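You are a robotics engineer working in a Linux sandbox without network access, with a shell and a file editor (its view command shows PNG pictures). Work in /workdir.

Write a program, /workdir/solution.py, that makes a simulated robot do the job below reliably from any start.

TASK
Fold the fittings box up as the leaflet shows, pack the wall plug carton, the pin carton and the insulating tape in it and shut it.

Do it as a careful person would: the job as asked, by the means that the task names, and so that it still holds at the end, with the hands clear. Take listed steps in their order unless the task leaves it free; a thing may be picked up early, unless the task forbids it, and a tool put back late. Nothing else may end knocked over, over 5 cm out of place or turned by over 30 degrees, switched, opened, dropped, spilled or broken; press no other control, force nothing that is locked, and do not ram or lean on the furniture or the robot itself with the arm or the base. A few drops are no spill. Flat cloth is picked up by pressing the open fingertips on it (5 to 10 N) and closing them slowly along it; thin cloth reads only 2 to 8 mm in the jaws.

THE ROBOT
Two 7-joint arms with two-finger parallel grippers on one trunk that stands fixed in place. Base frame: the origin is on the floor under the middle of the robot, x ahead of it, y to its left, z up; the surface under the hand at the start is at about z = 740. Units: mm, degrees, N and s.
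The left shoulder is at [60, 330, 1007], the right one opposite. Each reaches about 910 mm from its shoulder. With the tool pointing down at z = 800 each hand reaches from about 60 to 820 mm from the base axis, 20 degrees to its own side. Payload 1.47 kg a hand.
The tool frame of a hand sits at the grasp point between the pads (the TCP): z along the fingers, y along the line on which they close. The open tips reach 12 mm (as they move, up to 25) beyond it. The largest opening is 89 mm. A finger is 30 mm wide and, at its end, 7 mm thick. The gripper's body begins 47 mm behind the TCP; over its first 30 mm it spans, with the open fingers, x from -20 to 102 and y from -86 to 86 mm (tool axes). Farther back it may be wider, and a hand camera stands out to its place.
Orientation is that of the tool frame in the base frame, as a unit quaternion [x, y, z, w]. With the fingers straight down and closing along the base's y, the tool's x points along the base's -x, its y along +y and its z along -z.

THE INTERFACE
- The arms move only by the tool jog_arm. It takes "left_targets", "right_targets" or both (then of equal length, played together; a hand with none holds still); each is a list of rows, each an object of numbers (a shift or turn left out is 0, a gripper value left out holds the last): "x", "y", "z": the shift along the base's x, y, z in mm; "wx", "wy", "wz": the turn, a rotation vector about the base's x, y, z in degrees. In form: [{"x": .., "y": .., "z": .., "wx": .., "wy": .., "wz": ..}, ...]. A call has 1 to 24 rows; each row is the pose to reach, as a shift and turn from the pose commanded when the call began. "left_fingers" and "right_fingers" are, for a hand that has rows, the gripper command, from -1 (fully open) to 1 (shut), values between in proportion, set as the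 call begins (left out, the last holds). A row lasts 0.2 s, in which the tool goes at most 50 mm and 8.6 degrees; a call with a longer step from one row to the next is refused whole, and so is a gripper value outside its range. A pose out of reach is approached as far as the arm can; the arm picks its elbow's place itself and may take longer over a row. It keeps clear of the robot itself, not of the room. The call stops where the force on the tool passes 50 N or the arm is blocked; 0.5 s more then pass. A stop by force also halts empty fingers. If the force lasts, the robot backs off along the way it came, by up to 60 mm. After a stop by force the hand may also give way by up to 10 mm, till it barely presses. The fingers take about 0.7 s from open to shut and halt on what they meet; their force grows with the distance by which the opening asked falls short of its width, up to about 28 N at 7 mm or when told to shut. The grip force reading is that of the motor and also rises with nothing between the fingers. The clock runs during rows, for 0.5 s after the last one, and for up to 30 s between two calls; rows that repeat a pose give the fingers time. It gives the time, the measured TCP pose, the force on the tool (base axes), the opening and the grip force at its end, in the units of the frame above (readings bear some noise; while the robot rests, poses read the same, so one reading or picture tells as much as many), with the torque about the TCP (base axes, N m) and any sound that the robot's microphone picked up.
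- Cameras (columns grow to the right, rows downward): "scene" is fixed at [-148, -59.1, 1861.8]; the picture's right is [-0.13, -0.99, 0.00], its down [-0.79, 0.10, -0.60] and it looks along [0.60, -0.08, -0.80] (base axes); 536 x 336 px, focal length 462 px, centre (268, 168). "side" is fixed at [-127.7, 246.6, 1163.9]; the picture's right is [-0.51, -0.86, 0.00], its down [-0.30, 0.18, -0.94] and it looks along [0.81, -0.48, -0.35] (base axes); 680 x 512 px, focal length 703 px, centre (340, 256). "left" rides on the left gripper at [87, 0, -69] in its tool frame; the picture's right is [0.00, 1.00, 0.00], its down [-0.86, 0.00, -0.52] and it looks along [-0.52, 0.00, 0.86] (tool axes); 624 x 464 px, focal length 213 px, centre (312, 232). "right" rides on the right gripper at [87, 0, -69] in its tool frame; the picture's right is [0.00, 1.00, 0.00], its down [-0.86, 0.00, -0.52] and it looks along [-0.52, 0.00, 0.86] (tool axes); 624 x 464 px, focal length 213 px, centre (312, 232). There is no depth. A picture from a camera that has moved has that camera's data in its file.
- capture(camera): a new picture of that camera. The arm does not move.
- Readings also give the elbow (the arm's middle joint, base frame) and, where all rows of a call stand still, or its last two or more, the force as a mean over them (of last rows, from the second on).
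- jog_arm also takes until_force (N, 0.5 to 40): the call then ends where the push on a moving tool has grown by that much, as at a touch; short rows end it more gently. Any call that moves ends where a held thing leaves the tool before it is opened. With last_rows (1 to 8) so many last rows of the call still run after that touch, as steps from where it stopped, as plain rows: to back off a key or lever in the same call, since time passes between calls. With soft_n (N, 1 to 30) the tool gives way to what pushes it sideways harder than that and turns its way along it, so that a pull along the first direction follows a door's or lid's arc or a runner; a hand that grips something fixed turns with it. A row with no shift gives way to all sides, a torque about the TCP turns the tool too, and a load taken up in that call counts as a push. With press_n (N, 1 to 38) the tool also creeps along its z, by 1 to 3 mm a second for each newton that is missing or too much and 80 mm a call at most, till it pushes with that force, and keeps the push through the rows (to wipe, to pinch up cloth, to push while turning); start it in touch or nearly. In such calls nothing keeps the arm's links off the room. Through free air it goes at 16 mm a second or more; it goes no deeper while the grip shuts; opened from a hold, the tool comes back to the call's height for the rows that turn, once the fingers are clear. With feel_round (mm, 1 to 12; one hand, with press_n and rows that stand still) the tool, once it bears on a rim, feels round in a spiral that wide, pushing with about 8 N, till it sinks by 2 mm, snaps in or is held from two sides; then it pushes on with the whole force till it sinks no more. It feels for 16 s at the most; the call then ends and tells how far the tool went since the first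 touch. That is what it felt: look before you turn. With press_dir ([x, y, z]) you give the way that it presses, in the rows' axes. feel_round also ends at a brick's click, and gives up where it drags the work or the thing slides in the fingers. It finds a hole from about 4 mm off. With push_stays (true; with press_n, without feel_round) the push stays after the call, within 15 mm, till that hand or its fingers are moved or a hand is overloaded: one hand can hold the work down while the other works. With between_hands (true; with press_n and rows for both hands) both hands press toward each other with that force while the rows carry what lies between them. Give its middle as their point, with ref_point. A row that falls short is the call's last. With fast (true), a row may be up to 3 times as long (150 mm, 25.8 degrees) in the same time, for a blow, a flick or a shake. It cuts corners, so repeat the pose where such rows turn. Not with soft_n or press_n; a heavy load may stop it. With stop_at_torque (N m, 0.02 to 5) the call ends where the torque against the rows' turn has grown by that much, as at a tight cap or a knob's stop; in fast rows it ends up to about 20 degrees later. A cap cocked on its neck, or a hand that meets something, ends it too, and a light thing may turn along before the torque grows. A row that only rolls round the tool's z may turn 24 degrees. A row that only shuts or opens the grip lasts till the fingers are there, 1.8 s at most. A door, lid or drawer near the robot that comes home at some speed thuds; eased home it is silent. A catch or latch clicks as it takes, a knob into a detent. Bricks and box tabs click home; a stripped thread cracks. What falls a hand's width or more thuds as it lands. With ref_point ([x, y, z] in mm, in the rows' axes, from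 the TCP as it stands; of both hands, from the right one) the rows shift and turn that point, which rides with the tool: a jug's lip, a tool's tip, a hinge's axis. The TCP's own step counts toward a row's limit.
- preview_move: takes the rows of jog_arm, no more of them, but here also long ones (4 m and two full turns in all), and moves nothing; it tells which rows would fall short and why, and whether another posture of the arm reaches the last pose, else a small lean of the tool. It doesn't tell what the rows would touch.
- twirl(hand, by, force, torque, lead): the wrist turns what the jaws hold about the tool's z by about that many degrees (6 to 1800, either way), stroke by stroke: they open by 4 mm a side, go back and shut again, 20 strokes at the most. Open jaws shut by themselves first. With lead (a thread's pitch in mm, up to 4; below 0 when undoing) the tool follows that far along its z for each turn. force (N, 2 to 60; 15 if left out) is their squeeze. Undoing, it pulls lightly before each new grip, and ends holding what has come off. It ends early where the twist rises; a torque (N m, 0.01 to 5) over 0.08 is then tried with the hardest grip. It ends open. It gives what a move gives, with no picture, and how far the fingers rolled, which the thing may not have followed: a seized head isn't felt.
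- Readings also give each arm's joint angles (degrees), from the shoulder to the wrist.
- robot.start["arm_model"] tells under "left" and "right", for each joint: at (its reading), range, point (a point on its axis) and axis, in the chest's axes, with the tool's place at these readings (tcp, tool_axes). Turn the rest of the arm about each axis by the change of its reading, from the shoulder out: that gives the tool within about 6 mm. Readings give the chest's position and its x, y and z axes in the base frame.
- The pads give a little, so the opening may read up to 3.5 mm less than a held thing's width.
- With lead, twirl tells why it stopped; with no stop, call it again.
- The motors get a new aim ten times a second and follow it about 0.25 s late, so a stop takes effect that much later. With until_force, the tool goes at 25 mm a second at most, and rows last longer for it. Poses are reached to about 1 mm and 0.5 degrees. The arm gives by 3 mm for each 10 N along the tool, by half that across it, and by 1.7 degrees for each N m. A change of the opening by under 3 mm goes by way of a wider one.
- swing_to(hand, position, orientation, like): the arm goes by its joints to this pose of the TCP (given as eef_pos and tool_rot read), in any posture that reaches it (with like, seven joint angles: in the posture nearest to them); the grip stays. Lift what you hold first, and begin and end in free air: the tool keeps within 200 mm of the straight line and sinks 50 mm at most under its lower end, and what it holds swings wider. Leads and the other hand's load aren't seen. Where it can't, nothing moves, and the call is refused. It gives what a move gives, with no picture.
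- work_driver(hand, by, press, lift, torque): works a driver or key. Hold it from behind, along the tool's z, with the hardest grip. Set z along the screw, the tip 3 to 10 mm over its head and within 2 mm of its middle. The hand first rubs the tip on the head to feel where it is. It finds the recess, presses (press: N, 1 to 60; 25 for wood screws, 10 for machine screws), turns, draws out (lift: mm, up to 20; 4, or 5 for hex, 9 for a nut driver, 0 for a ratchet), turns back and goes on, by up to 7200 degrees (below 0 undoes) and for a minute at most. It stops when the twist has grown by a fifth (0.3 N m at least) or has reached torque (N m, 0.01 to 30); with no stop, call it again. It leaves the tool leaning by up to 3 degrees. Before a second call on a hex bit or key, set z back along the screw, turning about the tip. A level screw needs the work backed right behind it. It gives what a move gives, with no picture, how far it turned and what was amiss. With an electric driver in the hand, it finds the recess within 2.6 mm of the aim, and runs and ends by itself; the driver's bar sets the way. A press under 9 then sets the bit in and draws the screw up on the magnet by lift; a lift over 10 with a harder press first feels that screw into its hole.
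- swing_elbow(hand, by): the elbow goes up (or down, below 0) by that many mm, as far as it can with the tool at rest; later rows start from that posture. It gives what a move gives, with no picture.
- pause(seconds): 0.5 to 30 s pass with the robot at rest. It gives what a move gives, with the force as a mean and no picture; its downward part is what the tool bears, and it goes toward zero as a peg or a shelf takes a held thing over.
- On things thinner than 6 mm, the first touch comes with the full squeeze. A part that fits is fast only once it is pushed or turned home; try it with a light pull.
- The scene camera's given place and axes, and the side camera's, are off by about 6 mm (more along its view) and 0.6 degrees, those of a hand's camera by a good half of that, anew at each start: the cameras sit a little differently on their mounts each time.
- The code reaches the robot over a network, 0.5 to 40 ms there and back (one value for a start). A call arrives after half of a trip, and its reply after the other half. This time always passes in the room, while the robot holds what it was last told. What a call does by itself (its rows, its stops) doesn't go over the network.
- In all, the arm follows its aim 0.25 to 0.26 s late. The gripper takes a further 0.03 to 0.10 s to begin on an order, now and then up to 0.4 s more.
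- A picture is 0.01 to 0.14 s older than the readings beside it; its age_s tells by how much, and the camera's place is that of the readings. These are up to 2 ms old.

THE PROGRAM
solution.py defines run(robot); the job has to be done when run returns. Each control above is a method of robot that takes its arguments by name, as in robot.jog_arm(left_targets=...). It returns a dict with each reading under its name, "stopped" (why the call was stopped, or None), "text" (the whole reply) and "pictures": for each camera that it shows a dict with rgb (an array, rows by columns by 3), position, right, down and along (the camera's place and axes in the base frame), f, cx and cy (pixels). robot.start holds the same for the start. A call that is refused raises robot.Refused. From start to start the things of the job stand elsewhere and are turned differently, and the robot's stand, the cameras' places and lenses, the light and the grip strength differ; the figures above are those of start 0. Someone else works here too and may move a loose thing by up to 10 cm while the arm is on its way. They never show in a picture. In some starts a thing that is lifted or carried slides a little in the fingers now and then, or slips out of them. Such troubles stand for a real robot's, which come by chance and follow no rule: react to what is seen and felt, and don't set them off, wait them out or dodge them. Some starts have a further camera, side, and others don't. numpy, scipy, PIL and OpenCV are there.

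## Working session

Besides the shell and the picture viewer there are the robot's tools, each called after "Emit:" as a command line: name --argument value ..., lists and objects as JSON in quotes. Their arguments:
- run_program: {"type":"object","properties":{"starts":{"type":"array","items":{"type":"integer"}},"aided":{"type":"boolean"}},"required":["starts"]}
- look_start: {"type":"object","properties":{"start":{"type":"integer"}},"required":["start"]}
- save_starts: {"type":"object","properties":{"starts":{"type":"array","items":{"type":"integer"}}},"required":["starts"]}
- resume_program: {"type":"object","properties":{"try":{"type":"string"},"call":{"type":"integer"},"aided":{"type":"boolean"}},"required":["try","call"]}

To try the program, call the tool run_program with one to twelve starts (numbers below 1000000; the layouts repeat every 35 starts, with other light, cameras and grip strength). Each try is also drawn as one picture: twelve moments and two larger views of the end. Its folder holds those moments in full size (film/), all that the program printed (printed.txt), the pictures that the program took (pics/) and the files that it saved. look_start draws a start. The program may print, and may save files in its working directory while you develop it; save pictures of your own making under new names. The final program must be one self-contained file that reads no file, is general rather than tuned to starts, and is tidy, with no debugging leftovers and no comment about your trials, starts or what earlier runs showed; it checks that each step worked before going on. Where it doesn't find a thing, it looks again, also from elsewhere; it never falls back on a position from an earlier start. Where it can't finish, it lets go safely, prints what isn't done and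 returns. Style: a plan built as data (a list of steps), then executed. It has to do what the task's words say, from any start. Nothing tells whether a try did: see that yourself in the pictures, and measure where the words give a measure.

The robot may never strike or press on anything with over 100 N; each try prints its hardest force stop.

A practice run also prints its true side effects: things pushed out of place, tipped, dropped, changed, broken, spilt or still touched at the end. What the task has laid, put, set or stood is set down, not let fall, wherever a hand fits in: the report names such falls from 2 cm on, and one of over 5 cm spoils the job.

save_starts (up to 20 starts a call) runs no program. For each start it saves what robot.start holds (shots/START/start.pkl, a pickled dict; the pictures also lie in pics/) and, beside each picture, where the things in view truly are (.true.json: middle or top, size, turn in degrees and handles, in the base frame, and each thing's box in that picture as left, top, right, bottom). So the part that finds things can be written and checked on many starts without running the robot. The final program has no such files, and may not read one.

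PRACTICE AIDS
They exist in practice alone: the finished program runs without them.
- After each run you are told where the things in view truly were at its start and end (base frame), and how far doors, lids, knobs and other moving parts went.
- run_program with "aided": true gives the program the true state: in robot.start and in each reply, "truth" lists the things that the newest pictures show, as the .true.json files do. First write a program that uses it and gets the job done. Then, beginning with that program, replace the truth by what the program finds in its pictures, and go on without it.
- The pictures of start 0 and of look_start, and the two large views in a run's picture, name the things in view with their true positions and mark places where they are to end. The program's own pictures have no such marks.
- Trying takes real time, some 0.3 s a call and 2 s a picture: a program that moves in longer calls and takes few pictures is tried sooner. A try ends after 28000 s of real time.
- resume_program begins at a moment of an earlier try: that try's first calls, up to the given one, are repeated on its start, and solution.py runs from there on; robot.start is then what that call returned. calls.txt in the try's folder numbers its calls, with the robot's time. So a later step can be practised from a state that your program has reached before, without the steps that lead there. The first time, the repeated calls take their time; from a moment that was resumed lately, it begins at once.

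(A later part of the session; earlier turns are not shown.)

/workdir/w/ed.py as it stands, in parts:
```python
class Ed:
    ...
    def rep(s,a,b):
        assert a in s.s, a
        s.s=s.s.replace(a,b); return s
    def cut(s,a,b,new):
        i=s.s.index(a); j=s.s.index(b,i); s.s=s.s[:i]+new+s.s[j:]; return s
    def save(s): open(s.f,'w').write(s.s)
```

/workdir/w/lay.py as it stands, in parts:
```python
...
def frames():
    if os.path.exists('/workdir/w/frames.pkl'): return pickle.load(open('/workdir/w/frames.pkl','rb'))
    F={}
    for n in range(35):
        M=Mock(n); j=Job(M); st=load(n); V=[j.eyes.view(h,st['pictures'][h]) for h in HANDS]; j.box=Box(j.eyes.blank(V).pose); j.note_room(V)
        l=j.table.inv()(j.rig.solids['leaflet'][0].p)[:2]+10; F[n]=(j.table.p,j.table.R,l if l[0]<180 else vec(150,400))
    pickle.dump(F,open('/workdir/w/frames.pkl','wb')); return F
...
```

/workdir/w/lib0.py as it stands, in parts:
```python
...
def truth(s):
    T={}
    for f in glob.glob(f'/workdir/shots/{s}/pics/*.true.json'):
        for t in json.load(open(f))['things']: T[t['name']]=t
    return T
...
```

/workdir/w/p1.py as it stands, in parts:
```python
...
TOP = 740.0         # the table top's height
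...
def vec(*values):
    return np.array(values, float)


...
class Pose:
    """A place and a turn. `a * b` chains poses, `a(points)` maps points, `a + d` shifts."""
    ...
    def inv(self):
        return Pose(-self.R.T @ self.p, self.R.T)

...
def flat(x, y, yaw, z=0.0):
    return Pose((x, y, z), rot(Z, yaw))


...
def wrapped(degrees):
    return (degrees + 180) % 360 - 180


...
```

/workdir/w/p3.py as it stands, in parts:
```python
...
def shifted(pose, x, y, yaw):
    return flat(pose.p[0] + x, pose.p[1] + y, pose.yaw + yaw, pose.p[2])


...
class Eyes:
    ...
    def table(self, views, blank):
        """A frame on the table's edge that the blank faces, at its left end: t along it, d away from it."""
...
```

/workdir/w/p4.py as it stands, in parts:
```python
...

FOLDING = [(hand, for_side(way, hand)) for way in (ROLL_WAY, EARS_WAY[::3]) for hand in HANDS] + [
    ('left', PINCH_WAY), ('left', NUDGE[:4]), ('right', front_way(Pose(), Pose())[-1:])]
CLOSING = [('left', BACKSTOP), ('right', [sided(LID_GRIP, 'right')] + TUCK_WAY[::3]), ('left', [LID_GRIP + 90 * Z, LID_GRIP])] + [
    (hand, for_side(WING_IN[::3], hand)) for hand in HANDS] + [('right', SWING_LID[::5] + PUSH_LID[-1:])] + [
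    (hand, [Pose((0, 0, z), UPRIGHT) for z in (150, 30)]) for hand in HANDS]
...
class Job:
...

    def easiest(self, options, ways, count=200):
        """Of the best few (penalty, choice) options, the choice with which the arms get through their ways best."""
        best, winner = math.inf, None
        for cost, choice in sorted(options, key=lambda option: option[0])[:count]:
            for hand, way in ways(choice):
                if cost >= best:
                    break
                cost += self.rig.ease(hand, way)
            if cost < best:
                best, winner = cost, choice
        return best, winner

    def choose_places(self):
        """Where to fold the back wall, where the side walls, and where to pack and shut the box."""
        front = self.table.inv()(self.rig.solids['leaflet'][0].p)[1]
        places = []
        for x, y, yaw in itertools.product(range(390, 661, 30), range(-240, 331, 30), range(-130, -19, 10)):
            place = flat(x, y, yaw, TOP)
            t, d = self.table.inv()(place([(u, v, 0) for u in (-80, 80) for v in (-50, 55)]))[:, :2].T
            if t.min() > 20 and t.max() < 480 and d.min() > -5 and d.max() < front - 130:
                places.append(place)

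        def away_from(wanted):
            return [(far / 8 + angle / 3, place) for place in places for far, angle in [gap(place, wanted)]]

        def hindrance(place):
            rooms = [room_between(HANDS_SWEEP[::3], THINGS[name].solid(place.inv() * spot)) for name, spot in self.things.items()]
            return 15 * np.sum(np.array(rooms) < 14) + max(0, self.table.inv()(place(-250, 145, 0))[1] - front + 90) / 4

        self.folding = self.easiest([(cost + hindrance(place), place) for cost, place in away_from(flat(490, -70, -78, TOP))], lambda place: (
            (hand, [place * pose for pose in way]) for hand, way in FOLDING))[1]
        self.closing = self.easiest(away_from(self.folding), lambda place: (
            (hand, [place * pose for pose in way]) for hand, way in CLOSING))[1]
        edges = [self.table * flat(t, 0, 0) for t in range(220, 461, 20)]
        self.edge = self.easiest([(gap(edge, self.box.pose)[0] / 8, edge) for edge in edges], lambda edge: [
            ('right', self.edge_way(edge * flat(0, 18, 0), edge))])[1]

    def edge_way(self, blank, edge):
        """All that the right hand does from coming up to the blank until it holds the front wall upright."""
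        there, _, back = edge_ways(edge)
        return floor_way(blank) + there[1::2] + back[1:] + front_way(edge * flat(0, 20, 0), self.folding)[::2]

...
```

```bash
cd /workdir/w; cat m4.py; cat mock.py; cat mall.sh; cat m5.py m6.py; cat mk.sh; cat dev2.py; cat ed.py
```

```text
# kinematic mock of the whole job with perfect sight: m4.py N.. [-v] [-n new places] [-q skip folding]
exec(open("/workdir/w/lay.py").read().split("if __na"+"me__")[0])
F=frames()
class MockJob(Job):
    def survey(s):
        T=Pose(*F[s.n][:2]); s.M.T=T; t=truth(s.n); b=t['fittings box']; s.box=Box(flat(*b['centre'][:2],b['yaw'],TOP)); s.eyes.table=lambda *a:T; s.eyes.stand=lambda *a:F[s.n][2]; s.note_room(None); s.M.L=F[s.n][2]
        for k in THINGS: s.things[k]=flat(*t[k]['centre'][:2],t[k]['yaw'],TOP)
        s.rest('left')
        for hand in ('right','left'):
            for how in ((-65,310),(65,240)): s.rig.enter(hand,[s.lookout(hand,s.box.pose(0,40,0),*how)])
            s.rest(hand)
        s.eyes.view=lambda *a:None; s.eyes.folded=lambda *a:True
        s.eyes.thing=lambda v,th,z,w:s.things[[k for k in THINGS if THINGS[k] is th][0]]
    def choose_places(s):
        f=f'/workdir/w/cache/{s.n}.pkl'
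        if '-n' in sys.argv or not os.path.exists(f): super().choose_places(); pickle.dump([(p.p,p.R) for p in (s.folding,s.closing,s.edge)]+[s.costs],open(f,'wb'))
        *P,s.costs=pickle.load(open(f,'rb')); s.folding,s.closing,s.edge=[Pose(*p) for p in P]
    def easiest(s,*a):
        r=super().easiest(*a)
        if s.step=='choose_places': s.costs=getattr(s,'costs',[])+[round(r[0])]
        return r
    def see(s,hands=HANDS,**k):
        if s.step=='slide_to_edge':
            s.k=getattr(s,'k',0)+1
            if s.k>1: s.box.pose=s.edge*flat(0,18,0)
        s.settle(s.box.pose); return s.box.folds
    def holds_card(s,*a): return True
    def carry(s,name,hand,grasp,width,route,play):
        a=s.things[name]; s.rig.hold=width; r=super().carry(name,hand,grasp,width,route,play); s.rig.hold=None
        tilt=math.degrees(math.acos(-grasp.R[2,2])); s.moves.append((name,s.things[name]))
        if play>10 or VERB: OUT.append(f"[{name[:3]} {hand[0]}{round(tilt)} w{width} "+'>'.join('%d,%d'%tuple(s.table.inv()(p.p)[:2].round()) for p in (a,s.things[name]))+']')
        return r
class MockRig(Rig):
    hold=None
    def width(s,h): return max(s.hold or 0,super().width(h))
    def call(s,c,**a): s.clicks+=1; return super().call(c,**a)
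    def ranked_postures(s,h,way,pa):
        q,c=super().ranked_postures(h,way,pa)
        if c[0]>75: OUT.append(f'P{h[0]}{round(c[0])}'+(str(np.round(np.degrees(q[0])).astype(int)) if VERB else ''))
        return q,c
def report(s,i):
    lim={'arms':10,'leaf':12,'wall':20,'tab':5,'base':8,'reach':8,'dq':-45,'swingz':20}
    bad=' '.join(f'{k}={round(v)}' for k,v in s.worst.items() if v<lim.get(k,lim.get(k[1:],5))); s.reset()
    if bad or OUT or VERB: LINE.append(f'<{i}> '+' '.join(OUT+[bad])+(' '+' '.join(str(np.round(np.degrees(s.q[h])).astype(int)) for h in HANDS)+'\n' if VERB else ''))
    OUT.clear()
VERB='-v' in sys.argv; Rig0=Rig; Rig=MockRig; OUT=[]; os.makedirs('/workdir/w/cache',exist_ok=True)
if __name__=='__main__':
  for n in [int(a) for a in sys.argv[1:] if a[0]!='-']:
    M=Mock(n); j=MockJob(M); j.n=n; j.M=M; j.moves=[]; t0=time.time(); LINE=[]
    for i,(title,f,*a) in enumerate(PLAN):
        j.step=f.__name__
        try: getattr(j,f.__name__)(*a)
        except Failed as e: OUT.append(f'FAILED {e}'); report(M,i); break
        if j.step=='choose_places': LINE.append(f'#{n} W {j.folding.p[0]:.0f},{j.folding.p[1]:.0f},{j.folding.yaw:.0f} C {j.closing.p[0]:.0f},{j.closing.p[1]:.0f},{j.closing.yaw:.0f} e{j.table.inv()(j.edge.p)[0]:.0f} {j.costs}')
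        report(M,i)
    print(*LINE,f'sim {M.t:.0f} cpu {time.time()-t0:.0f}',flush=True)
exec(open('/workdir/w/off.py').read())
import sys; sys.path.insert(0,'/workdir/w')
from lib0 import load, truth
Rot=Rotation
def fk(a,q):
    p,R,P,Ax=a.chain(q[None]); return Pose(p[0],R[0]),P[0],Ax[0]
Arm.fk=fk
def tab(s): return flat(480,322,-90,740) if s in (2,3,20,21) else flat(265,130,0,740) if s==13 else flat(261,0,-45,740)
def track(a,goal,q,iters=12):
    for _ in range(iters):
        now,P,Ax=a.fk(q); e=np.r_[(goal.p-now.p)/200,Rot.from_matrix(goal.R@now.R.T).as_rotvec()]
        if np.linalg.norm(e)<2e-3: break
        J=np.vstack([np.cross(Ax,now.p-P).T/200,Ax.T]); W=np.ones(7)
        for _ in range(3):
            Jw=J*W; dq=W*(Jw.T@np.linalg.solve(Jw@Jw.T+0.001*np.eye(6),e)); dq*=min(1,0.15/(abs(dq).max()+1e-9))
            bad=((q+dq<a.limits[:,0])|(q+dq>a.limits[:,1]))&(W>0)
            if not bad.any(): break
            W[bad]=0
        q=np.clip(q+dq,a.limits[:,0],a.limits[:,1])
    return q,np.linalg.norm(e)*200
def spheres(a,q):
    H,P,Ax=a.fk(q); k=P[5]-Ax[4]*np.sign(Ax[4]@(P[5]-P[3]))*270
    L=[(P[1]+(P[3]-P[1])*t,55) for t in (0,.33,.66,1)]+[(k+(P[5]-k)*t,48) for t in (0,.25,.5,.75)]+[(P[5],70),(H(0,0,-247),55),(H(0,0,-190),45),(H(0,0,-140),48)]
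    L+=[(H(0,y,z),32) for y in (-24,24) for z in (-75,-105)]+[(H(93,0,-84),28),(H(0,0,0),20),(H(0,-30,-38),22),(H(0,30,-38),22)]
    return np.array([l[0] for l in L]),np.array([l[1] for l in L])
def boxd(p,lo,hi): return np.linalg.norm(np.maximum(np.maximum(lo-p,p-hi),0),axis=1)
class Mock:
    class Refused(Exception): pass
    def __init__(s,n):
        st=load(n); s.T=tab(n); s.L=(135,383); s.arm={h:Arm(st['arm_model'][h],Pose((0,0,1007))) for h in HANDS}; s.q={h:np.radians(st[h+'_joint angles']) for h in HANDS}
        s.cmd={h:s.arm[h].fk(s.q[h])[0] for h in HANDS}; s.w={h:88.8 for h in HANDS}; s.truth=list(truth(n).values()); s.t=0; s.reset()
        s.start=dict(s.rep(),arm_model=st['arm_model'],**{'chest position':[0,0,1007],'chest axes':np.eye(3)})
    def reset(s): s.worst={}
    def low(s,k,v): s.worst[k]=min(s.worst.get(k,1e9),v)
    def rep(s):
        r={'time':s.t,'stopped':None,'text':'','truth':s.truth,'pictures':{c:None for c in ('left','right','scene','side')}}
        for h in HANDS:
            H=s.arm[h].fk(s.q[h])[0]
            r.update({h+'_eef_pos':H.p,h+'_tool_rot':Rot.from_matrix(H.R).as_quat(),h+'_joint angles':np.degrees(s.q[h]),h+'_ft_force':np.zeros(3),h+'_ft_torque':np.zeros(3),h+'_gripper_width':s.w[h],h+'_gripper_force':0})
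        return r
    def check(s,moved):
        sp={h:spheres(s.arm[h],s.q[h]) for h in HANDS}
        s.low('arms',(np.linalg.norm(sp['left'][0][:,None]-sp['right'][0],axis=2)-sp['left'][1][:,None]-sp['right'][1]).min())
        for h in moved:
            a=s.arm[h]; m=np.degrees(np.minimum(s.q[h]-a.limits[:,0],a.limits[:,1]-s.q[h])); j=int(m.argmin())
            if m[j]<15: s.low(f'{h[0]}J{j+1}',m[j])
            p,r=sp[h]; t=s.T.inv()(p)
            Lf=(Pose((0,s.L[1],0),rot(X,-27))).inv()(t)
            s.low(h[0]+'leaf',(boxd(Lf,A(s.L[0],0,0),A(s.L[0]+420,100,300))-r).min()); s.low(h[0]+'wall',(580-t[:,1]-r).min())
            s.low(h[0]+'tab',(boxd(t[:12],A(0,0,-800),A(1400,580,0))-r[:12]).min())
            s.low(h[0]+'base',min((boxd(p[5:],A(-150,-430,0),A(160,430,745))-r[5:]).min(),(np.linalg.norm(p[7:,:2]-a.points[0,:2],axis=1)-65-r[7:]).min()))
            s.low(h[0]+'reach',649-np.linalg.norm(p[8]-p[0]))
    def jog_arm(s,**k):
        hs=[h for h in HANDS if h+'_targets' in k]; c0=dict(s.cmd)
        for i in range(len(k[hs[0]+'_targets'])):
            for h in hs:
                r=k[h+'_targets'][i]; goal=Pose(c0[h].p+A(r['x'],r['y'],r['z']),Rot.from_rotvec(np.radians([r['wx'],r['wy'],r['wz']])).as_matrix()@c0[h].R)
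                q0=s.q[h]; d,an=gap(goal,s.cmd[h])
                for t in (.5,1): s.q[h],e=track(s.arm[h],mix(s.cmd[h],goal,t),s.q[h])
                s.cmd[h]=goal
                if e>1.5: s.low(h[0]+'MISS',-e)
                s.low(h[0]+'dq',-np.degrees(abs(s.q[h]-q0)).max()*8/max(an,d/6,2))
            s.check(hs); s.t+=.2
        for h in hs:
            if h+'_fingers' in k: s.w[h]=(1-k[h+'_fingers'])*44.4
        s.t+=.5; return s.rep()
    def swing_to(s,hand,position,orientation,like=None):
        goal=Pose(position,Rot.from_quat(orientation).as_matrix()); q1,e=track(s.arm[hand],goal,np.radians(like) if like is not None else s.q[hand],60); q0=s.q[hand]
        if e>1.5: s.low(hand[0]+'MISS',-e)
        for t in np.linspace(0,1,12):
            s.q[hand]=q0+(q1-q0)*t; s.check([hand]); s.low(hand[0]+'swingz',s.arm[hand].fk(s.q[hand])[0].p[2]-740)
        s.cmd[hand]=goal; s.t+=3; return s.rep()
    def pause(s,seconds): s.t+=seconds; return s.rep()
    def capture(s,camera): return s.rep()
    def report(s,tag):
        lim={'arms':25,'leaf':45,'wall':45,'tab':20,'base':30,'reach':25,'dq':-28,'swingz':150}
        print(f'{tag:10s} t={s.t:.0f}',{k:round(v) for k,v in s.worst.items() if v<lim.get(k,lim.get(k[1:],1e9))},*[np.round(np.degrees(s.q[h])).astype(int) for h in HANDS]); s.reset()
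#!/bin/bash
# mall.sh "flags" N..   (two processes)
cd /workdir/w; export OMP_NUM_THREADS=1 OPENBLAS_NUM_THREADS=1; f=$1; shift
printf '%s\n' "$@" | xargs -P2 -I{} python3 m4.py {} $f 2>&1
# margins of the folding steps over W: m5.py N x,x y,y yaw,yaw
exec(open('/workdir/w/m4.py').read().split("if __name__")[0])
import copy
n=int(sys.argv[1]); xs,ys,yaws=[[int(v) for v in a.lstrip('=').split(',')] for a in sys.argv[2:5]]
class R2(MockRig):
    def ranked_postures(s,h,way,pa):
        q,c=Rig0.ranked_postures(s,h,way,pa); COST.append(c[0]); return q,c
Rig=R2; COST=[]
for yaw in yaws:
  for x in xs:
    row=[]
    for y in ys:
        M=Mock(n); j=MockJob(M); j.n=n; j.M=M; j.moves=[]; j.step=''; T=Pose(*F[n][:2]); M.T=T; M.L=F[n][2]; j.eyes.table=lambda *a:T; j.eyes.stand=lambda *a:F[n][2]; j.eyes.folded=lambda *a:True
        W=flat(x,y,yaw,TOP); j.box=Box(W,{'back':76}); j.note_room(None); j.folding=j.closing=W; t,d=T.inv()(W.p)[:2]
        if d<45 or t<60: row.append(' '*27); continue
        try:
            j.rest(*HANDS); j.edge=T*flat(np.clip(t+100,260,400),0,0); j.box.pose=j.edge*flat(0,20,0)
            if n in (2,3,20,21): j.edge=T*flat(t,0,0); j.box.pose=j.edge*flat(0,20,0)
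            j.rig.enter('right',j.edge_way(j.box.pose,j.edge)); j.rig.go('right',j.edge_way(j.box.pose,j.edge)[:-5]); COST.clear(); M.reset()
            for title,f,*a in PLAN[7:15]: getattr(j,f.__name__)(*a)
            w=M.worst; g=lambda *k:min([v for q,v in w.items() if any(x in q for x in k)],default=15)
            row.append(f"{max(COST):3.0f} a{g('arms'):3.0f} J{g('J'):2.0f} r{min(g('leaf','wall','base'),99):3.0f} e{g('reach'):3.0f} {'M' if g('MISS')<0 else ' '}|")
        except Failed as e: row.append(f'{str(e)[:25]:26s}|')
    print(yaw,x,*row,flush=True)
# cost breakdown: m6.py N [x,y,yaw [cx,cy,cyaw [edge]]]
exec(open('/workdir/w/m4.py').read().split("if __name__")[0])
import inspect
src=open('/workdir/w/p2.py').read(); import textwrap
exec(textwrap.dedent(src[src.index('    def rate('):src.index('    def ease(')]).replace('return worst.sum(0) + askew, q','return np.vstack([worst,askew])'))
class R2(MockRig):
    def ranked_postures(s,h,way,pa):
        q,c=Rig0.ranked_postures(s,h,way,pa); r=rate(s,h,q[:1],way)[:,0]
        if c[0]>LIM: print('    ',h[0],round(c[0]),dict(zip(('miss','lim','spd','crowd','askew','sw+partner'),np.round(np.r_[r,c[0]-r.sum()]).astype(int).tolist())),np.round(np.degrees(q[0])).astype(int))
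        return q,c
class J2(MockJob):
    def easiest(s,options,ways,count=200):
        options=list(options)
        if s.step=='pack' and count==12 and os.environ.get('PK'):
            for c,(h,way,*_) in options:
                q=s.rig.arm[h].postures(way[0]); r=rate(s.rig,h,q,way) if len(q) else np.zeros((5,1)); k=r.sum(0).argmin()
                print('       opt',h,round(way[0].yaw),round(c),r[:,k].round(),np.degrees(q[k]).round() if len(q) else '',s.box.pose.inv()(way[0].p).round())
        return super().easiest(options,ways,count)
MockJob=J2
Rig=R2; LIM=float(os.environ.get('LIM',45))
n=int(sys.argv[1]); M=Mock(n); j=MockJob(M); j.n=n; j.M=M; j.moves=[]; LINE=[]
for i,(title,f,*a) in enumerate(PLAN):
    j.step=f.__name__
    if i==1 and len(sys.argv)>2:
        g=lambda k:flat(*map(float,sys.argv[min(k,len(sys.argv)-1)].split(',')),TOP); j.folding,j.closing=g(2),g(3); j.edge=j.table*flat(float(sys.argv[4]) if len(sys.argv)>4 else 340,0,0); continue
    try: getattr(j,f.__name__)(*a)
    except Failed as e: print('FAILED',i,e); break
    finally:
        report(M,i)
        if LINE: print(LINE.pop(),*[np.round(np.degrees(M.q[h])).astype(int) for h in HANDS])
#!/bin/bash
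# mk.sh final | mk.sh [LAST [RUN FIRST]]
cd /workdir
cat w/p1.py w/p2.py w/p3.py w/p4.py > solution.py
if [ "$1" != final ]; then
L=${1:-$(python3 -c "import solution;print(len(solution.PLAN)-1)")}
if [ -n "$2" ]; then R=$(basename runs/$2_*)
 echo "RESUME, FIRST, LAST, GIVE_UP = '$R', $3, $L, False" >> solution.py; python3 -c "import pickle;print('$R','call',pickle.load(open('runs/$R/state_$3.pkl','rb'))['rig']['n'] if $3 else 0)"
else echo "RESUME, FIRST, LAST, GIVE_UP = None, 0, $L, False" >> solution.py; fi
cat w/dev2.py >> solution.py; fi
python3 -m py_compile solution.py


# ================================================================ dev harness (never in the final program)
import pickle, time, traceback
np.set_printoptions(precision=1, suppress=True, linewidth=200)
LOG = open('log.txt', 'w')
def say(*a): print(*a, file=LOG, flush=True)
class DevRig(Rig):
    n = 0
    def __init__(self, robot):
        super().__init__(robot); self.T = {}; self.note(robot.start)
    def note(self, rep):
        for t in rep.get('truth') or []: self.T[t['name'].replace('fittings box ', '')] = dict(t, t=self.last['time'])
    def call(self, control, **a):
        self.n += 1
        try: rep = super().call(control, **a)
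        except self.robot.Refused as e: say('   REFUSED', control, str(e)[:200]); raise
        self.note(rep)
        if rep.get('stopped') and 'as much as was asked' not in rep['stopped']: say(f'   [{self.n}] stopped:', rep['stopped'][:90], self.width('left'), self.width('right'))
        for l in rep.get('text', '').split('\n'):
            if l.startswith('heard'): say(f'   [{self.n}]', l[:80])
        if control != 'capture':
            print(self.n, control, f"{self.last['time']:.0f}", self.state(), *(f"{h[0]}: {self.at(h).p.round()} F{self.force(h).round()} w{self.width(h)} {self.J(h)}" for h in HANDS), file=FULL, flush=True)
            for h in HANDS:
                if np.linalg.norm(self.force(h)) > 22: say(f'   [{self.n}] force', h, self.force(h))
        if control == 'swing_to' and np.abs(np.array(a['like']) - self.last[a['hand'] + '_joint angles']).max() > 12: say('   swing wanted', np.round(a['like']), 'got', self.J(a['hand']))
        return rep
    def ranked_postures(self, hand, way, pa):
        q, c = super().ranked_postures(hand, way, pa)
        if c[0] > 70: say('   posture', hand, np.round(np.degrees(q[0])), 'cost', round(c[0]))
        return q, c
    def J(self, h): return np.round(self.last[h + '_joint angles']).astype(int)
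    def true_box(self):
        t = self.T.get('fittings box'); return t and flat(*t['centre'][:2], t['yaw'], TOP)
    def state(self):
        sh = lambda n: ''.join(w[0] for w in n.replace('wing', 'G').split()).upper()
        done = self.clicks > 1
        s = ' '.join(f"{sh(n)}={t['now']:.0f}" + ('' if t['t'] == self.last['time'] else '?') for n, t in sorted(self.T.items()) if abs(t.get('now', 0)) > 2.5 and not (done and ('ear' in n or n.count(' ') > 1 and 'wing' not in n)))
        t = self.T.get('fittings box')
        if t and JOB and JOB[0].box: s += f" | {np.round(JOB[0].box.pose.inv()(t['centre'])).astype(int)} {wrapped(t['yaw'] - JOB[0].box.pose.yaw):.0f} tilt {t['tilt']}"
        return s
FULL = open('full.txt', 'w'); JOB = []
class DevEyes(Eyes):
    def fit(self, views, box, spread, **k):
        r = super().fit(views, box, spread, **k); self.found = r[1]; return r
    def view(self, hand, picture=None):
        picture = picture or self.rig.picture(hand)
        pickle.dump(dict(hand=hand, pic={k: v for k, v in picture.items() if k != 'rgb'}, bulk=self.rig.bulk(), offsets=self.offsets, tints=self.tints, T=self.rig.T, now=self.rig.last['time'],
                         box=JOB[0].box and (JOB[0].box.pose.p, JOB[0].box.pose.R, JOB[0].box.folds)), open(f'view_{self.rig.n:03d}_{hand}.pkl', 'wb'))
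        return super().view(hand, picture)
    def folded(self, views, box, name):
        a = Eyes0.folded(views, box, name); sc = [sum(v.rim_seen(Box(box.pose, box.folds | {name: x}), name) for v in views) for x in range(0, 111, 5)]
        say('   folded', name, a, round(max(sc[17:]), 1), round(max(sc[:15]), 1), 5 * int(np.argmax(sc))); return a
Rig, Eyes0, Eyes = DevRig, Eyes, DevEyes
class DevJob(Job):
    def see(self, *a, **k):
        before = self.box.pose; folds = super().see(*a, **k)
        say(f'   see [{self.rig.n}] found {self.eyes.found:.2f} moved {(before.inv() * self.box.pose).p[:2]} {wrapped(self.box.pose.yaw - before.yaw):.1f} fw {folds["front"]:.0f} bw {folds["back"]:.0f} lid {folds["lid"]:.0f} :', self.rig.state())
        return folds
    def err(self, name):
        t = self.rig.T.get(name); p = self.things.get(name)
        return f"{name[:4]} {(p.p - t['centre'])[:2]} {0 if THINGS[name].round else wrapped(2 * (p.yaw - t['yaw'])) / 2:.0f} z{t['centre'][2] - TOP:.0f} t{t['tilt']}" if t and p else ''
    def survey(self):
        super().survey(); say('   offsets', *[o.round(2).tolist() for o in self.eyes.offsets.values()], 'table', self.table.p[:2], round(self.table.yaw, 2), 'leaflet', self.table.inv()(self.rig.solids['leaflet'][0].p)[:2], *map(self.err, THINGS))
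    def choose_places(self):
        super().choose_places(); say('   W', self.folding.p[:2], round(self.folding.yaw), 'C', self.closing.p[:2], round(self.closing.yaw), 'edge', self.table.inv()(self.edge.p)[0].round())
    def find(self, name):
        say('   find', name); super().find(name); say('   found', self.err(name))
    def carry(self, name, hand, grasp, width, route, play):
        a = self.table.inv()(self.things[name].p)[:2].round(); r = super().carry(name, hand, grasp, width, route, play)
        say(f'   carry [{self.rig.n}]', hand, 'tilt', round(math.degrees(math.acos(-grasp.R[2, 2]))), round(grasp.yaw), a, '->', self.table.inv()(self.things[name].p)[:2].round(), r, self.err(name)); return r
def plain(v):
    if isinstance(v, Pose): return ('#pose', v.p, v.R)
    if isinstance(v, Box): return ('#box', plain(v.pose), v.folds)
    if isinstance(v, dict): return {k: plain(x) for k, x in v.items()}
    if isinstance(v, (tuple, list)): return type(v)(map(plain, v))
    return v
def rich(v):
    if isinstance(v, tuple) and v and isinstance(v[0], str): return Pose(*v[1:]) if v[0] == '#pose' else Box(rich(v[1]), v[2])
    if isinstance(v, dict): return {k: rich(x) for k, x in v.items()}
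    if isinstance(v, (tuple, list)): return type(v)(map(rich, v))
    return v
def run(robot):
    if RESUME:
        st = rich(pickle.load(open(f'/workdir/runs/{RESUME}/state_{FIRST}.pkl', 'rb')))
        class Again:
            Refused = robot.Refused
            start = {**st['rig']['last'], 'arm_model': st['model'], **robot.start}
            def __getattr__(s, k): return getattr(robot, k)
        job = DevJob(Again()); vars(job).update(st['job']); vars(job.rig).update(st['rig']); vars(job.eyes).update(st['eyes'])
    else: job = DevJob(robot)
    JOB.append(job); g = job.rig; t0 = time.time()
    for i, (title, step, *a) in list(enumerate(PLAN))[FIRST:LAST + 1] + [(LAST + 1, (None, None))]:
        pickle.dump(plain(dict(model=g.robot.start['arm_model'], job={k: v for k, v in vars(job).items() if k not in ('rig', 'eyes', 'views')}, eyes=dict(tints=job.eyes.tints, offsets=job.eyes.offsets),
                               rig={**{k: v for k, v in vars(g).items() if k not in ('robot', 'arm')}, 'last': {k: v for k, v in g.last.items() if k != 'pictures'}})), open(f'state_{i}.pkl', 'wb'))
        if not title: break
        say(f'== {i} {title} [{g.n}] t={g.last["time"]:.0f} real={time.time() - t0:.0f}', g.state())
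        try: getattr(job, step.__name__)(*a)
        except (Failed, robot.Refused) as e:
            say('FAILED', e, g.J('left'), g.J('right'), g.state()); print(f'FAILED {i} {title} [{g.n}]: {e}')
            if GIVE_UP: job.give_up()
            return
        except Exception: say(traceback.format_exc()); print('CRASH', i, traceback.format_exc()[-300:]); return
    say('END', g.state(), f'real={time.time() - t0:.0f}'); print('END', g.state())
class Ed:
    def __init__(s,f): s.f='/workdir/w/'+f; s.s=open(s.f).read()
    def rep(s,a,b):
        assert a in s.s, a
        s.s=s.s.replace(a,b); return s
    def cut(s,a,b,new):
        i=s.s.index(a); j=s.s.index(b,i); s.s=s.s[:i]+new+s.s[j:]; return s
    def save(s): open(s.f,'w').write(s.s)
```

```bash
cd /workdir/w
python3 - <<'E'
from ed import Ed
e=Ed('p4.py')
e.cut("        places = []\n        for x, y, yaw in itertools.product(range(390","        def hindrance(place):",'''
        def round_about(wanted):
            for x, y, yaw in itertools.product(range(-60, 61, 15), range(-90, 91, 15), range(-10, 11, 5)):
                place = shifted(wanted, x, y, yaw)
                t, d = self.table.inv()(place([(u, v, 0) for u in (-80, 80) for v in (-50, 55)]))[:, :2].T
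                if t.min() > 20 and d.min() > -15 and d.max() < front - 130:
                    yield math.hypot(x, y / 2) / 2 + 1.5 * abs(yaw) + max(0, -d.min()), place

''')
e.cut("        self.folding = self.easiest(","        edges = [",'''        handy = flat(*(np.interp(self.table.yaw, (-90, -45, 0), values) for values in HANDY), TOP)
        self.folding = self.easiest([(cost + hindrance(place), place) for cost, place in round_about(handy)], lambda place: (
            (hand, [place * pose for pose in way]) for hand, way in FOLDING), 60)[1]
        self.closing = self.easiest(round_about(self.folding), lambda place: (
            (hand, [place * pose for pose in way]) for hand, way in CLOSING), 60)[1]
''')
e.rep("def easiest(self, options, ways, count=200):","def easiest(self, options, ways, count):")
e.rep("('right', self.edge_way(edge * flat(0, 18, 0), edge))])[1]","('right', self.edge_way(edge * flat(0, 18, 0), edge))], 13)[1]")
e.rep("FOLDING = [(hand,","HANDY = ((535, 480, 480), (10, -90, 215), (-90, -73, -55))     # x, y and yaw that suit both arms at a table turned -90, -45 and 0\nFOLDING = [(hand,")
e.save()
E
time ./mall.sh "-n" 0 1 2 3 4 5 6 7 8 9 10 11 12 13
```

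```text
#0 W 480,-180,-73 C 450,-150,-73 e420 [70, 38, 21] <2> [pin r55 w60 606,245>615,240]  <4> [ins l0 w52 149,203>45,60]  <11> Pr94 arms=8 <13> Pl111 arms=7 <14> rJ7=0 <16> [pin r55 w36 615,240>495,135]  sim 402 cpu 30
#1 W 466,-88,-63 C 466,-73,-73 e320 [60, 31, 15] <4> [wal l0 w44 96,162>45,360]  <9> Pl76  <11> Pr106  <13> Pl114  <14> rJ7=0 <16> [pin r55 w36 581,254>450,75]  sim 386 cpu 31
#2 W 535,10,-100 C 535,25,-90 e320 [69, 31, 65] <5> lbase=-16 <7> lbase=-16 <8> ldq=-45 lreach=4 <9> Pl111  <10> Pr114  <15> [wal l42 w70 133,312>90,105]  <16> [pin r42 w36 585,317>615,180]  <21> Pr138  sim 383 cpu 29
#3 W 520,-80,-90 C 520,-80,-90 e340 [72, 19, 57] <2> [ins l0 w52 167,145>165,150]  <5> lbase=-40 <7> Pl263 lbase=-40 <9> Pl99  <10> Pr133  <15> [wal l25 w70 109,294>45,165]  <16> FAILED there is no room to put the pin carton aside  sim 244 cpu 28
#4 W 480,-90,-68 C 480,-90,-73 e360 [62, 27, 21] <4> [wal l0 w44 88,300>45,360] [ins l0 w52 81,200>180,315]  <11> Pr81  <13> Pl101  <14> rJ7=0 <16> [pin r55 w60 572,352>465,105] Pr153 rJ7=3 sim 401 cpu 32
#5 W 480,-90,-68 C 480,-90,-73 e340 [63, 25, 25] <2> [ins l0 w52 100,155>60,180] [pin r42 w36 498,268>570,45]  <4> [wal l0 w44 86,271>60,360] [ins l0 w52 60,180>195,300]  <11> Pr81  <13> Pl102  <14> rJ7=0 sim 418 cpu 32
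#6 W 480,-90,-68 C 480,-90,-73 e320 [46, 23, 20] <4> [ins l0 w52 67,172>165,300]  <11> Pr81  <13> Pl102  <14> rJ7=0 <16> [pin r55 w60 606,184>480,45]  sim 390 cpu 31
#7 W 466,-103,-63 C 466,-103,-68 e340 [56, 33, 27] <2> [wal l0 w44 161,298>150,315] [ins l0 w52 38,208>45,330]  <7> lJ7=5 <11> Pr79  <13> Pl96  <14> rJ7=2 <16> [pin r42 w60 558,297>450,120] Pr90  <21> rdq=-47 sim 405 cpu 31
#9 W 480,-90,-63 C 480,-90,-73 e320 [33, 33, 23] <10> rreach=0 rdq=-63 <11> Pr98  <13> Pl100  <14> rJ7=0 <16> [pin r55 w60 624,195>510,45]  sim 374 cpu 26
#8 W 480,-119,-63 C 480,-104,-73 e360 [52, 38, 18] <2> [pin r55 w36 553,317>600,285]  <4> [ins l0 w52 56,270>60,315]  <9> Pl149  <10> FAILED the right arm fell short by 63 mm and 22 degrees rreach=1 rdq=-68 rMISS=-104 rJ4=0 sim 151 cpu 27
#11 W 451,-134,-73 C 451,-134,-73 e260 [58, 12, 19] <4> [ins l0 w52 92,228>45,390]  <11> rJ7=1 <12> rJ7=2 <13> Pl84  <14> rJ7=0 <16> [pin r55 w36 631,254>510,60]  sim 386 cpu 22
#10 W 480,-90,-68 C 480,-90,-73 e380 [61, 23, 20] <4> [wal l0 w44 162,218>150,300] [ins l0 w52 64,245>60,345]  <11> Pr81  <13> Pl102  <14> rJ7=0 <16> [pin r55 w60 647,174>465,45]  sim 405 cpu 31
#12 W 465,-165,-73 C 435,-120,-73 e340 [66, 35, 23] <4> [wal l0 w44 67,290>60,285] [ins l0 w52 68,74>210,315]  <11> Pr143 arms=8 <13> Pl108 arms=8 <14> rJ7=0 <16> [pin r42 w60 552,279>495,135] rdq=-49 sim 405 cpu 32
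#13 W 480,230,-65 C 480,230,-75 e300 [915, 1709, 16] <2> [wal r25 w44 69,146>45,75]  <4> [wal l0 w44 45,75>390,285] [ins l0 w52 47,235>45,435]  <5> lbase=-101 <7> Pl452 FAILED the left arm finds no way to its work  sim 114 cpu 34
real	3m35.252s
user	6m56.447s
sys	0m0.582s
```

```bash
cd /workdir/w; cat lay.py | head -40; python3 - <<'E'
exec(open("/workdir/w/lay.py").read().split("if __na"+"me__")[0])
F=frames()
for n in sorted(F):
    T=Pose(*F[n][:2]); t=truth(n); b=t['fittings box']
    print(n,T.p[:2].round(),round(T.yaw),'W',T.inv()(vec(480,-90,740))[:2].round(),'blank',T.inv()(b['centre'])[:2].round(),round(wrapped(b['yaw']-T.yaw)),F[n][2])
E
```

```text
# top views of layouts in table axes
import sys,time,pickle,os
exec(open('/workdir/w/mock.py').read())
for _f in ('p3','p4'): exec(open(f'/workdir/w/{_f}.py').read())
def frames():
    if os.path.exists('/workdir/w/frames.pkl'): return pickle.load(open('/workdir/w/frames.pkl','rb'))
    F={}
    for n in range(35):
        M=Mock(n); j=Job(M); st=load(n); V=[j.eyes.view(h,st['pictures'][h]) for h in HANDS]; j.box=Box(j.eyes.blank(V).pose); j.note_room(V)
        l=j.table.inv()(j.rig.solids['leaflet'][0].p)[:2]+10; F[n]=(j.table.p,j.table.R,l if l[0]<180 else vec(150,400))
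    pickle.dump(F,open('/workdir/w/frames.pkl','wb')); return F
S=.36
def canvas(n,T,l):
    im=np.full((300,380,3),255,np.uint8); Ti=T.inv()
    def px(P): q=Ti(P)[...,:2]; return np.int32(np.stack([(q[...,0]+230)*S,300-(q[...,1]+230)*S],-1))
    def poly(P,c,w=1,cl=True): cv2.polylines(im,[px(np.array(P,float))],cl,c,w,cv2.LINE_AA)
    poly(T([(900,0,0),(0,0,0),(0,585,0),(900,585,0)]),(0,0,0),1,False); poly(T([(*l,0),(l[0]+420,l[1],0)]),(0,0,0),3)
    for sy in (330,-330):
        for r in (670,): poly([(60+r*math.cos(a),sy+r*math.sin(a),0) for a in np.linspace(-2,2,60)],(0,170,0) if sy>0 else (200,120,0),1,False)
    poly([(160,-430,0),(160,430,0)],(120,120,120),2); cv2.putText(im,str(n),(4,16),0,.6,(0,0,0),2)
    return im,poly
def blank(poly,P,c):
    for nm,pn in PANELS.items(): poly(P(np.c_[pn[3],np.zeros(len(pn[3]))]),c)
COL={'wall plug carton':(255,0,0),'pin carton':(0,190,220),'insulating tape':(0,0,255)}
def thing(poly,k,P,w=2): c=THINGS[k].corners[::2]; poly(P(c[cv2.convexHull(np.float32(c[:,:2]),returnPoints=False)[:,0]]),COL[k],w)
def sheet2(ims,n=4):
    while len(ims)%n: ims.append(ims[0]*0+255)
    cv2.imwrite('/workdir/w/a.png',np.vstack([np.hstack(ims[i:i+n]) for i in range(0,len(ims),n)]))
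if __name__=='__main__':
    F=frames(); ims=[]
    for n in map(int,sys.argv[1:]):
        T=Pose(*F[n][:2]); im,poly=canvas(n,T,F[n][2]); t=truth(n); b=t['fittings box']; blank(poly,flat(*b['centre'][:2],b['yaw'],TOP),(60,120,170))
        for k in THINGS: thing(poly,k,flat(*t[k]['centre'][:2],t[k]['yaw'],TOP))
        ims.append(im)
    sheet2(ims)
0 [206. -17.] -45 W [245. 142.] blank [416. 129.] -15 [155. 395.]
1 [291. -14.] -46 W [186.  83.] blank [329.  77.] 3 [170. 380.]
2 [477. 344.] -90 W [434.   4.] blank [332. 108.] -1 [125. 400.]
3 [481. 429.] -91 W [519.   4.] blank [410. 140.] 14 [125. 395.]
4 [245.  10.] -45 W [237.  96.] blank [321. 112.] 16 [150. 400.]
5 [259.  16.] -45 W [231.  81.] blank [312. 148.] -38 [155. 380.]
6 [278. -22.] -45 W [191.  95.] blank [303. 112.] -21 [150. 400.]
7 [243.  17.] -46 W [242.  96.] blank [219. 125.] -35 [145. 395.]
8 [248.   9.] -45 W [233.  95.] blank [375. 111.] -32 [135. 405.]
9 [258.  16.] -45 W [231.  82.] blank [260. 120.] -39 [135. 395.]
10 [291. -19.] -45 W [184.  83.] blank [389. 102.] 19 [165. 390.]
11 [250. -56.] -46 W [186. 141.] blank [283.  97.] 7 [140. 400.]
12 [212. -23.] -45 W [237. 142.] blank [302. 130.] -37 [125. 400.]
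13 [265. 144.] 0 W [ 214. -235.] blank [291. 117.] 5 [135. 375.]
14 [210. -20.] -45 W [240. 142.] blank [309. 125.] -21 [130. 395.]
15 [207. -23.] -45 W [239. 147.] blank [343. 147.] -28 [120. 395.]
16 [244.  14.] -46 W [239.  96.] blank [284. 107.] -10 [150. 400.]
17 [279.  48.] -45 W [240.  45.] blank [302. 105.] -21 [145. 395.]
18 [240.   4.] -45 W [237. 102.] blank [257. 101.] -3 [155. 390.]
19 [251. -57.] -45 W [185. 138.] blank [304. 102.] 21 [150. 400.]
20 [479. 229.] -91 W [319.   4.] blank [283. 127.] -20 [130. 405.]
21 [479. 336.] -90 W [426.   3.] blank [362. 119.] 0 [155. 415.]
22 [256.  12.] -45 W [230.  87.] blank [378. 103.] 26 [140. 380.]
23 [242.   9.] -45 W [238.  99.] blank [232. 146.] 18 [150. 410.]
24 [222. -28.] -45 W [227. 137.] blank [329. 135.] -17 [135. 395.]
25 [252. -52.] -45 W [188. 135.] blank [379. 113.] -23 [130. 400.]
26 [291. -88.] -45 W [135. 133.] blank [366. 121.] 4 [140. 385.]
27 [247.   8.] -45 W [234.  96.] blank [308. 104.] -6 [155. 385.]
28 [236.  16.] -45 W [247.  98.] blank [303. 131.] -16 [165. 405.]
29 [249.  17.] -45 W [239.  87.] blank [247.  98.] -26 [125. 400.]
30 [260. -56.] -45 W [180. 131.] blank [302. 122.] -29 [110. 380.]
31 [283.  51.] -45 W [239.  41.] blank [320. 134.] 35 [160. 390.]
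32 [255.  14.] -45 W [232.  87.] blank [331. 114.] 12 [125. 385.]
33 [250. -50.] -45 W [190. 136.] blank [319. 138.] -24 [140. 395.]
34 [212. -17.] -45 W [241. 139.] blank [336.  95.] -13 [140. 405.]
```

```bash
cd /workdir/w; export OMP_NUM_THREADS=1; (python3 m5.py 27 465,480,495 =-130,-90,-50 =-68,-73 > o1.txt &  python3 m5.py 27 465,480,495 =-130,-90,-50 =-78,-83 > o2.txt; wait); cat o1.txt o2.txt
```

```text
-68 465  82 a 17 J 5 r 30 e 31  |  95 a 18 J 3 r 27 e 36  |  91 a 18 J 0 r 17 e 39  |
-68 480  72 a 21 J 4 r 39 e 17  |  99 a 19 J 4 r 37 e 22  |  88 a 22 J 2 r 31 e 25  |
-68 495  88 a 14 J 8 r 48 e  3  |  72 a 18 J 5 r 46 e  8  |  70 a 18 J 5 r 48 e 11  |
-73 465  73 a 22 J 1 r 50 e 54  |  69 a 20 J 0 r 51 e 60  |  92 a 16 J 4 r 57 e 64  |
-73 480  72 a 20 J 2 r 60 e 39  |  92 a 15 J 5 r 68 e 46  | 192 a 15 J 2 r 63 e 54  |
-73 495  72 a 19 J 4 r 58 e 25  | 106 a 16 J 5 r 58 e 32  |  88 a 17 J 5 r 49 e 36  |
-78 465  96 a 19 J 0 r 61 e 77  |  88 a 15 J 3 r 59 e 84  |  97 a 20 J 0 r 59 e 91  |
-78 480 110 a 18 J 0 r 48 e 63  |  92 a 21 J 1 r 45 e 70  | 155 a 11 J 6 r 46 e 65  |
-78 495 112 a 19 J 2 r 35 e 49  |  89 a 18 J 3 r 31 e 57  |  89 a 18 J 4 r 32 e 62  |
-83 465  95 a 18 J 1 r 37 e101  |  81 a 22 J 0 r 33 e111  |  88 a 14 J 2 r 40 e118  |
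-83 480 109 a 12 J 6 r 24 e 88  |  88 a 19 J 1 r 18 e 97  |  93 a 14 J 0 r 27 e102  |
-83 495 288 a 22 J 0 r 10 e 74  | 145 a 18 J 2 r  4 e 82  | 103 a 21 J 2 r 13 e 88  |
```

```bash
cd /workdir/w; python3 - <<'E'
from ed import Ed
e=Ed('p4.py')
e.rep("itertools.product(range(-60, 61, 15), range(-90, 91, 15), range(-10, 11, 5))","itertools.product(range(-45, 46, 15), range(-90, 91, 15), range(-8, 9, 4))")
e.rep("yield math.hypot(x, y / 2) / 2 + 1.5 * abs(yaw) + max(0, -d.min()), place","yield (x ** 2 + (y / 2) ** 2 + (5 * yaw) ** 2) / 35 + max(0, -d.min()), place")
e.rep("HANDY = ((535, 480, 480), (10, -90, 215), (-90, -73, -55))","HANDY = ((535, 472, 480), (10, -95, 215), (-91, -74, -55))")
e.rep("return 15 * np.sum(np.array(rooms) < 14)","return 10 * np.sum(np.array(rooms) < 14)")
e.save()
E
time ./mall.sh "-n" 0 1 2 3 8 9 11 12 14 15 16 17 18 19 20 21 22 23 24 25 26 27 28 29 30 31 32 33 34 | sed 's/<11> Pr[0-9][0-9] //; s/<13> Pl[0-9]* //; s/<14> rJ7=[0-9] //; s/cpu.*//'
```

```text
#1 W 473,-78,-74 C 473,-78,-74 e340 [58, 12, 19] <4> [wal l0 w44 96,162>45,375] [ins l0 w52 115,277>150,300]  <9> Pl91  <11> rJ7=2 <12> rJ7=3 <16> [pin r55 w36 581,254>450,75]  sim 401 
#0 W 457,-110,-74 C 442,-110,-74 e440 [63, 25, 25] <2> [pin r42 w60 606,245>270,270]  <4> [wal l0 w44 96,297>45,375] [ins l0 w52 149,203>45,45]  <11> rJ7=1 <12> rJ7=2 sim 407 
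#2 W 535,25,-91 C 535,25,-91 e300 [62, 15, 62] <4> [ins l25 w52 69,195>45,210]  <5> lbase=-25 <7> lbase=-25 <9> Pl78  <10> Pr118  <13> lJ7=5 <15> [wal l42 w70 133,312>120,135] FAILED the left arm fell short by 6 mm and 4 degrees ldq=-75 lMISS=-16 lJ1=3 sim 220 
#3 W 535,40,-95 C 535,25,-91 e420 [70, 28, 68] <4> [ins l0 w52 167,145>105,150]  <5> lbase=-8 <7> lbase=-8 <9> Pl106  <10> Pr119   <15> [wal l25 w70 109,294>225,165]  <16> [pin r25 w36 631,238>630,165]  <21> Pr134  sim 401 
#8 W 472,-94,-74 C 472,-94,-74 e380 [49, 15, 23] <2> [pin r55 w36 553,317>600,285]  <4> [wal l0 w44 182,296>195,315] [ins l0 w52 56,270>45,360]  <9> Pl92  <11> rJ7=2 <12> rJ7=3 <16> [pin r55 w36 600,285>465,105]  sim 414 
#9 W 472,-95,-70 C 472,-80,-70 e320 [38, 21, 25] <11> rJ7=3 <12> rJ7=3 <16> [pin r55 w60 624,195>510,45]  sim 374 
#11 W 458,-109,-70 C 458,-94,-70 e300 [58, 17, 21] <4> [ins l0 w52 92,228>45,390]  <11> rJ7=2 <12> rJ7=2  <16> [pin r55 w36 631,254>510,60]  sim 386 
#12 W 457,-110,-70 C 442,-110,-70 e340 [69, 20, 26] <4> [wal l0 w44 67,290>45,375] [ins l0 w52 68,74>210,315]  <11> rJ7=2 <12> rJ7=2  <16> [pin r42 w60 552,279>495,135]  sim 407 
#14 W 457,-110,-70 C 442,-110,-70 e340 [71, 22, 25] <4> [wal l0 w44 68,96>225,300] [ins l0 w52 96,312>45,360]  <11> rJ7=2 <12> rJ7=2  <16> [pin r55 w36 621,330>495,135]  sim 401 
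#16 W 473,-108,-74 C 473,-93,-74 e340 [42, 17, 24] <4> [wal l0 w44 89,243>180,315]  <9> Pl91  <11> rJ7=3 <12> rJ7=3 <16> [pin r55 w60 587,340>510,75] rJ7=0 sim 386 
#15 W 457,-109,-70 C 442,-124,-70 e320 [76, 30, 26] <2> [wal l0 w44 162,267>150,300]  <4> [wal l0 w44 150,300>225,300] [ins l0 w52 52,340>45,375]  <11> rJ7=2 <12> rJ7=2  <16> [pin r42 w60 606,243>510,120] rdq=-68 sim 420 
#17 W 487,-65,-74 C 487,-50,-74 e340 [75, 18, 22] <4> [wal l0 w44 53,106>60,375] [ins l0 w52 107,273>165,315]  <9> Pl93  <11> rJ7=5 <16> [pin r42 w60 560,210>465,60]  sim 404 
#18 W 472,-108,-74 C 457,-93,-74 e300 [43, 21, 24] <4> [ins l0 w52 79,231>195,315]  <9> Pl115 arms=8 rJ7=3 <12> rJ7=4 <16> [pin r55 w36 579,327>510,75]  sim 384 
#19 W 457,-109,-74 C 457,-124,-74 e260 [59, 12, 20] <4> [wal l0 w44 87,216>180,300] [ins l0 w52 77,332>75,375]  <11> rJ7=1 <12> rJ7=2 <16> [pin r55 w36 629,235>480,90]  sim 399 
#21 W 535,25,-91 C 535,25,-91 e320 [65, 15, 65] <4> FAILED there is no room to put the insulating tape aside  sim 32 
#20 W 535,25,-91 C 535,25,-91 e220 [66, 15, 68] <2> [ins l25 w52 52,183>45,255] [wal l42 w44 133,292>570,45]  <5> lbase=-8 <7> lbase=-8 <9> Pl77  <10> Pr115  <13> lJ7=5 <16> [pin r25 w60 579,262>570,180]  <17> [ins l42 w52 45,255>45,150]  <21> Pr135  sim 418 
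#22 W 472,-95,-74 C 472,-80,-74 e380 [57, 26, 21] <4> [wal l0 w44 117,248>60,345] [ins l0 w52 137,136>195,300]  <9> Pl92  <11> rJ7=4 <12> rJ7=4 <16> [pin r42 w60 542,251>495,75] rdq=-46 sim 405 
#23 W 472,-110,-70 C 472,-95,-70 e320 [32, 24, 30] <2> [wal l25 w44 150,339>45,465]  <11> rJ7=5 <12> rJ7=5 <16> [pin r42 w36 527,327>480,105]  sim 389 
#24 W 457,-138,-74 C 442,-123,-74 e300 [61, 27, 23] <2> [wal r0 w44 98,86>60,45]  <4> [wal l0 w44 60,45>210,315]  rJ7=2 <12> rJ7=3 <16> [pin r42 w36 593,217>540,75] rdq=-53 sim 402 
#25 W 457,-109,-74 C 457,-124,-74 e400 [48, 12, 23] <2> [pin r55 w36 534,235>585,225]  <4> [ins l0 w52 147,148>165,315]  <11> rJ7=1 <12> rJ7=1 <15> [wal l25 w70 241,301>75,300] ldq=-51 <16> [pin r55 w36 585,225>465,105]  sim 420 
#27 W 472,-95,-74 C 472,-95,-74 e340 [44, 19, 23] <4> [wal l0 w44 119,269>210,300]  <9> Pl88  <11> rJ7=2 <12> rJ7=3 <16> [pin r55 w36 582,308>450,120]  sim 387 
#26 W 457,-110,-74 C 457,-110,-74 e380 [41, 12, 23] <2> [pin r55 w60 510,267>540,240]  <11> rJ7=1 <12> rJ7=2 <15> [wal l25 w44 160,303>60,300]  <16> [pin r55 w60 540,240>405,105]  <17> [ins l42 w52 167,210>75,270]  sim 422 
#28 W 472,-95,-74 C 472,-95,-74 e340 [40, 13, 26] <4> [ins l0 w52 69,247>195,330]  <9> Pl88  <11> rJ7=2 <12> rJ7=3 <16> [pin r25 w36 526,248>495,90]  sim 387 
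#29 W 472,-94,-74 C 472,-79,-74 e320 [52, 23, 25] <2> [wal l0 w44 94,179>45,345]  <4> [ins l0 w52 132,298>195,315]  <9> Pl87  <11> rJ7=2 <12> rJ7=3 <16> [pin r55 w36 595,289>480,90]  sim 404 
#30 W 457,-109,-74 C 442,-109,-74 e300 [62, 19, 25] <2> [ins l0 w52 152,230>165,300]  <4> [wal l0 w44 56,116>45,375]  <11> rJ7=1 <12> rJ7=2 <16> [pin r55 w36 617,243>480,75]  sim 407 
#31 W 488,-49,-74 C 488,-34,-74 e340 [70, 13, 25] <4> [ins l0 w52 67,260>180,300]  <9> Pl89  <16> [pin r42 w60 629,128>480,45]  sim 390 
#32 W 472,-94,-74 C 457,-64,-74 e360 [56, 29, 23] <4> [wal l0 w44 111,291>45,345] [ins l0 w52 106,202>195,300]  <9> Pl91  rJ7=4 <12> rJ7=4 <15> rJ7=2 <16> [pin r55 w36 638,231>525,45]  sim 401 
#33 W 472,-79,-74 C 457,-94,-74 e320 [57, 23, 28] <2> [ins r0 w52 111,72>60,45]  <4> [wal l0 w44 130,303>45,405] [ins l0 w52 60,45>180,315]  <9> Pl90  <11> rJ7=3 <12> rJ7=3 <16> [pin r25 w36 550,204>465,105] Pr76  sim 417 
#34 W 457,-110,-74 C 442,-110,-74 e320 [59, 20, 18] <2> [wal l0 w44 185,235>195,285]  <4> [wal l0 w44 195,285>225,300] [ins l0 w52 78,321>45,360]  <11> rJ7=1 <12> rJ7=1 <16> [pin r25 w36 566,238>510,120]  sim 417 
real	6m22.494s
user	12m16.404s
sys	0m1.229s
```

```bash
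cd /workdir; w/mk.sh; tail -c 300 solution.py; grep -n "RESUME, FIRST" solution.py
```

```text
e()); print(f'FAILED {i} {title} [{g.n}]: {e}')
            if GIVE_UP: job.give_up()
            return
        except Exception: say(traceback.format_exc()); print('CRASH', i, traceback.format_exc()[-300:]); return
    say('END', g.state(), f'real={time.time() - t0:.0f}'); print('END', g.state())
1535:RESUME, FIRST, LAST, GIVE_UP = None, 0, 22, False
```

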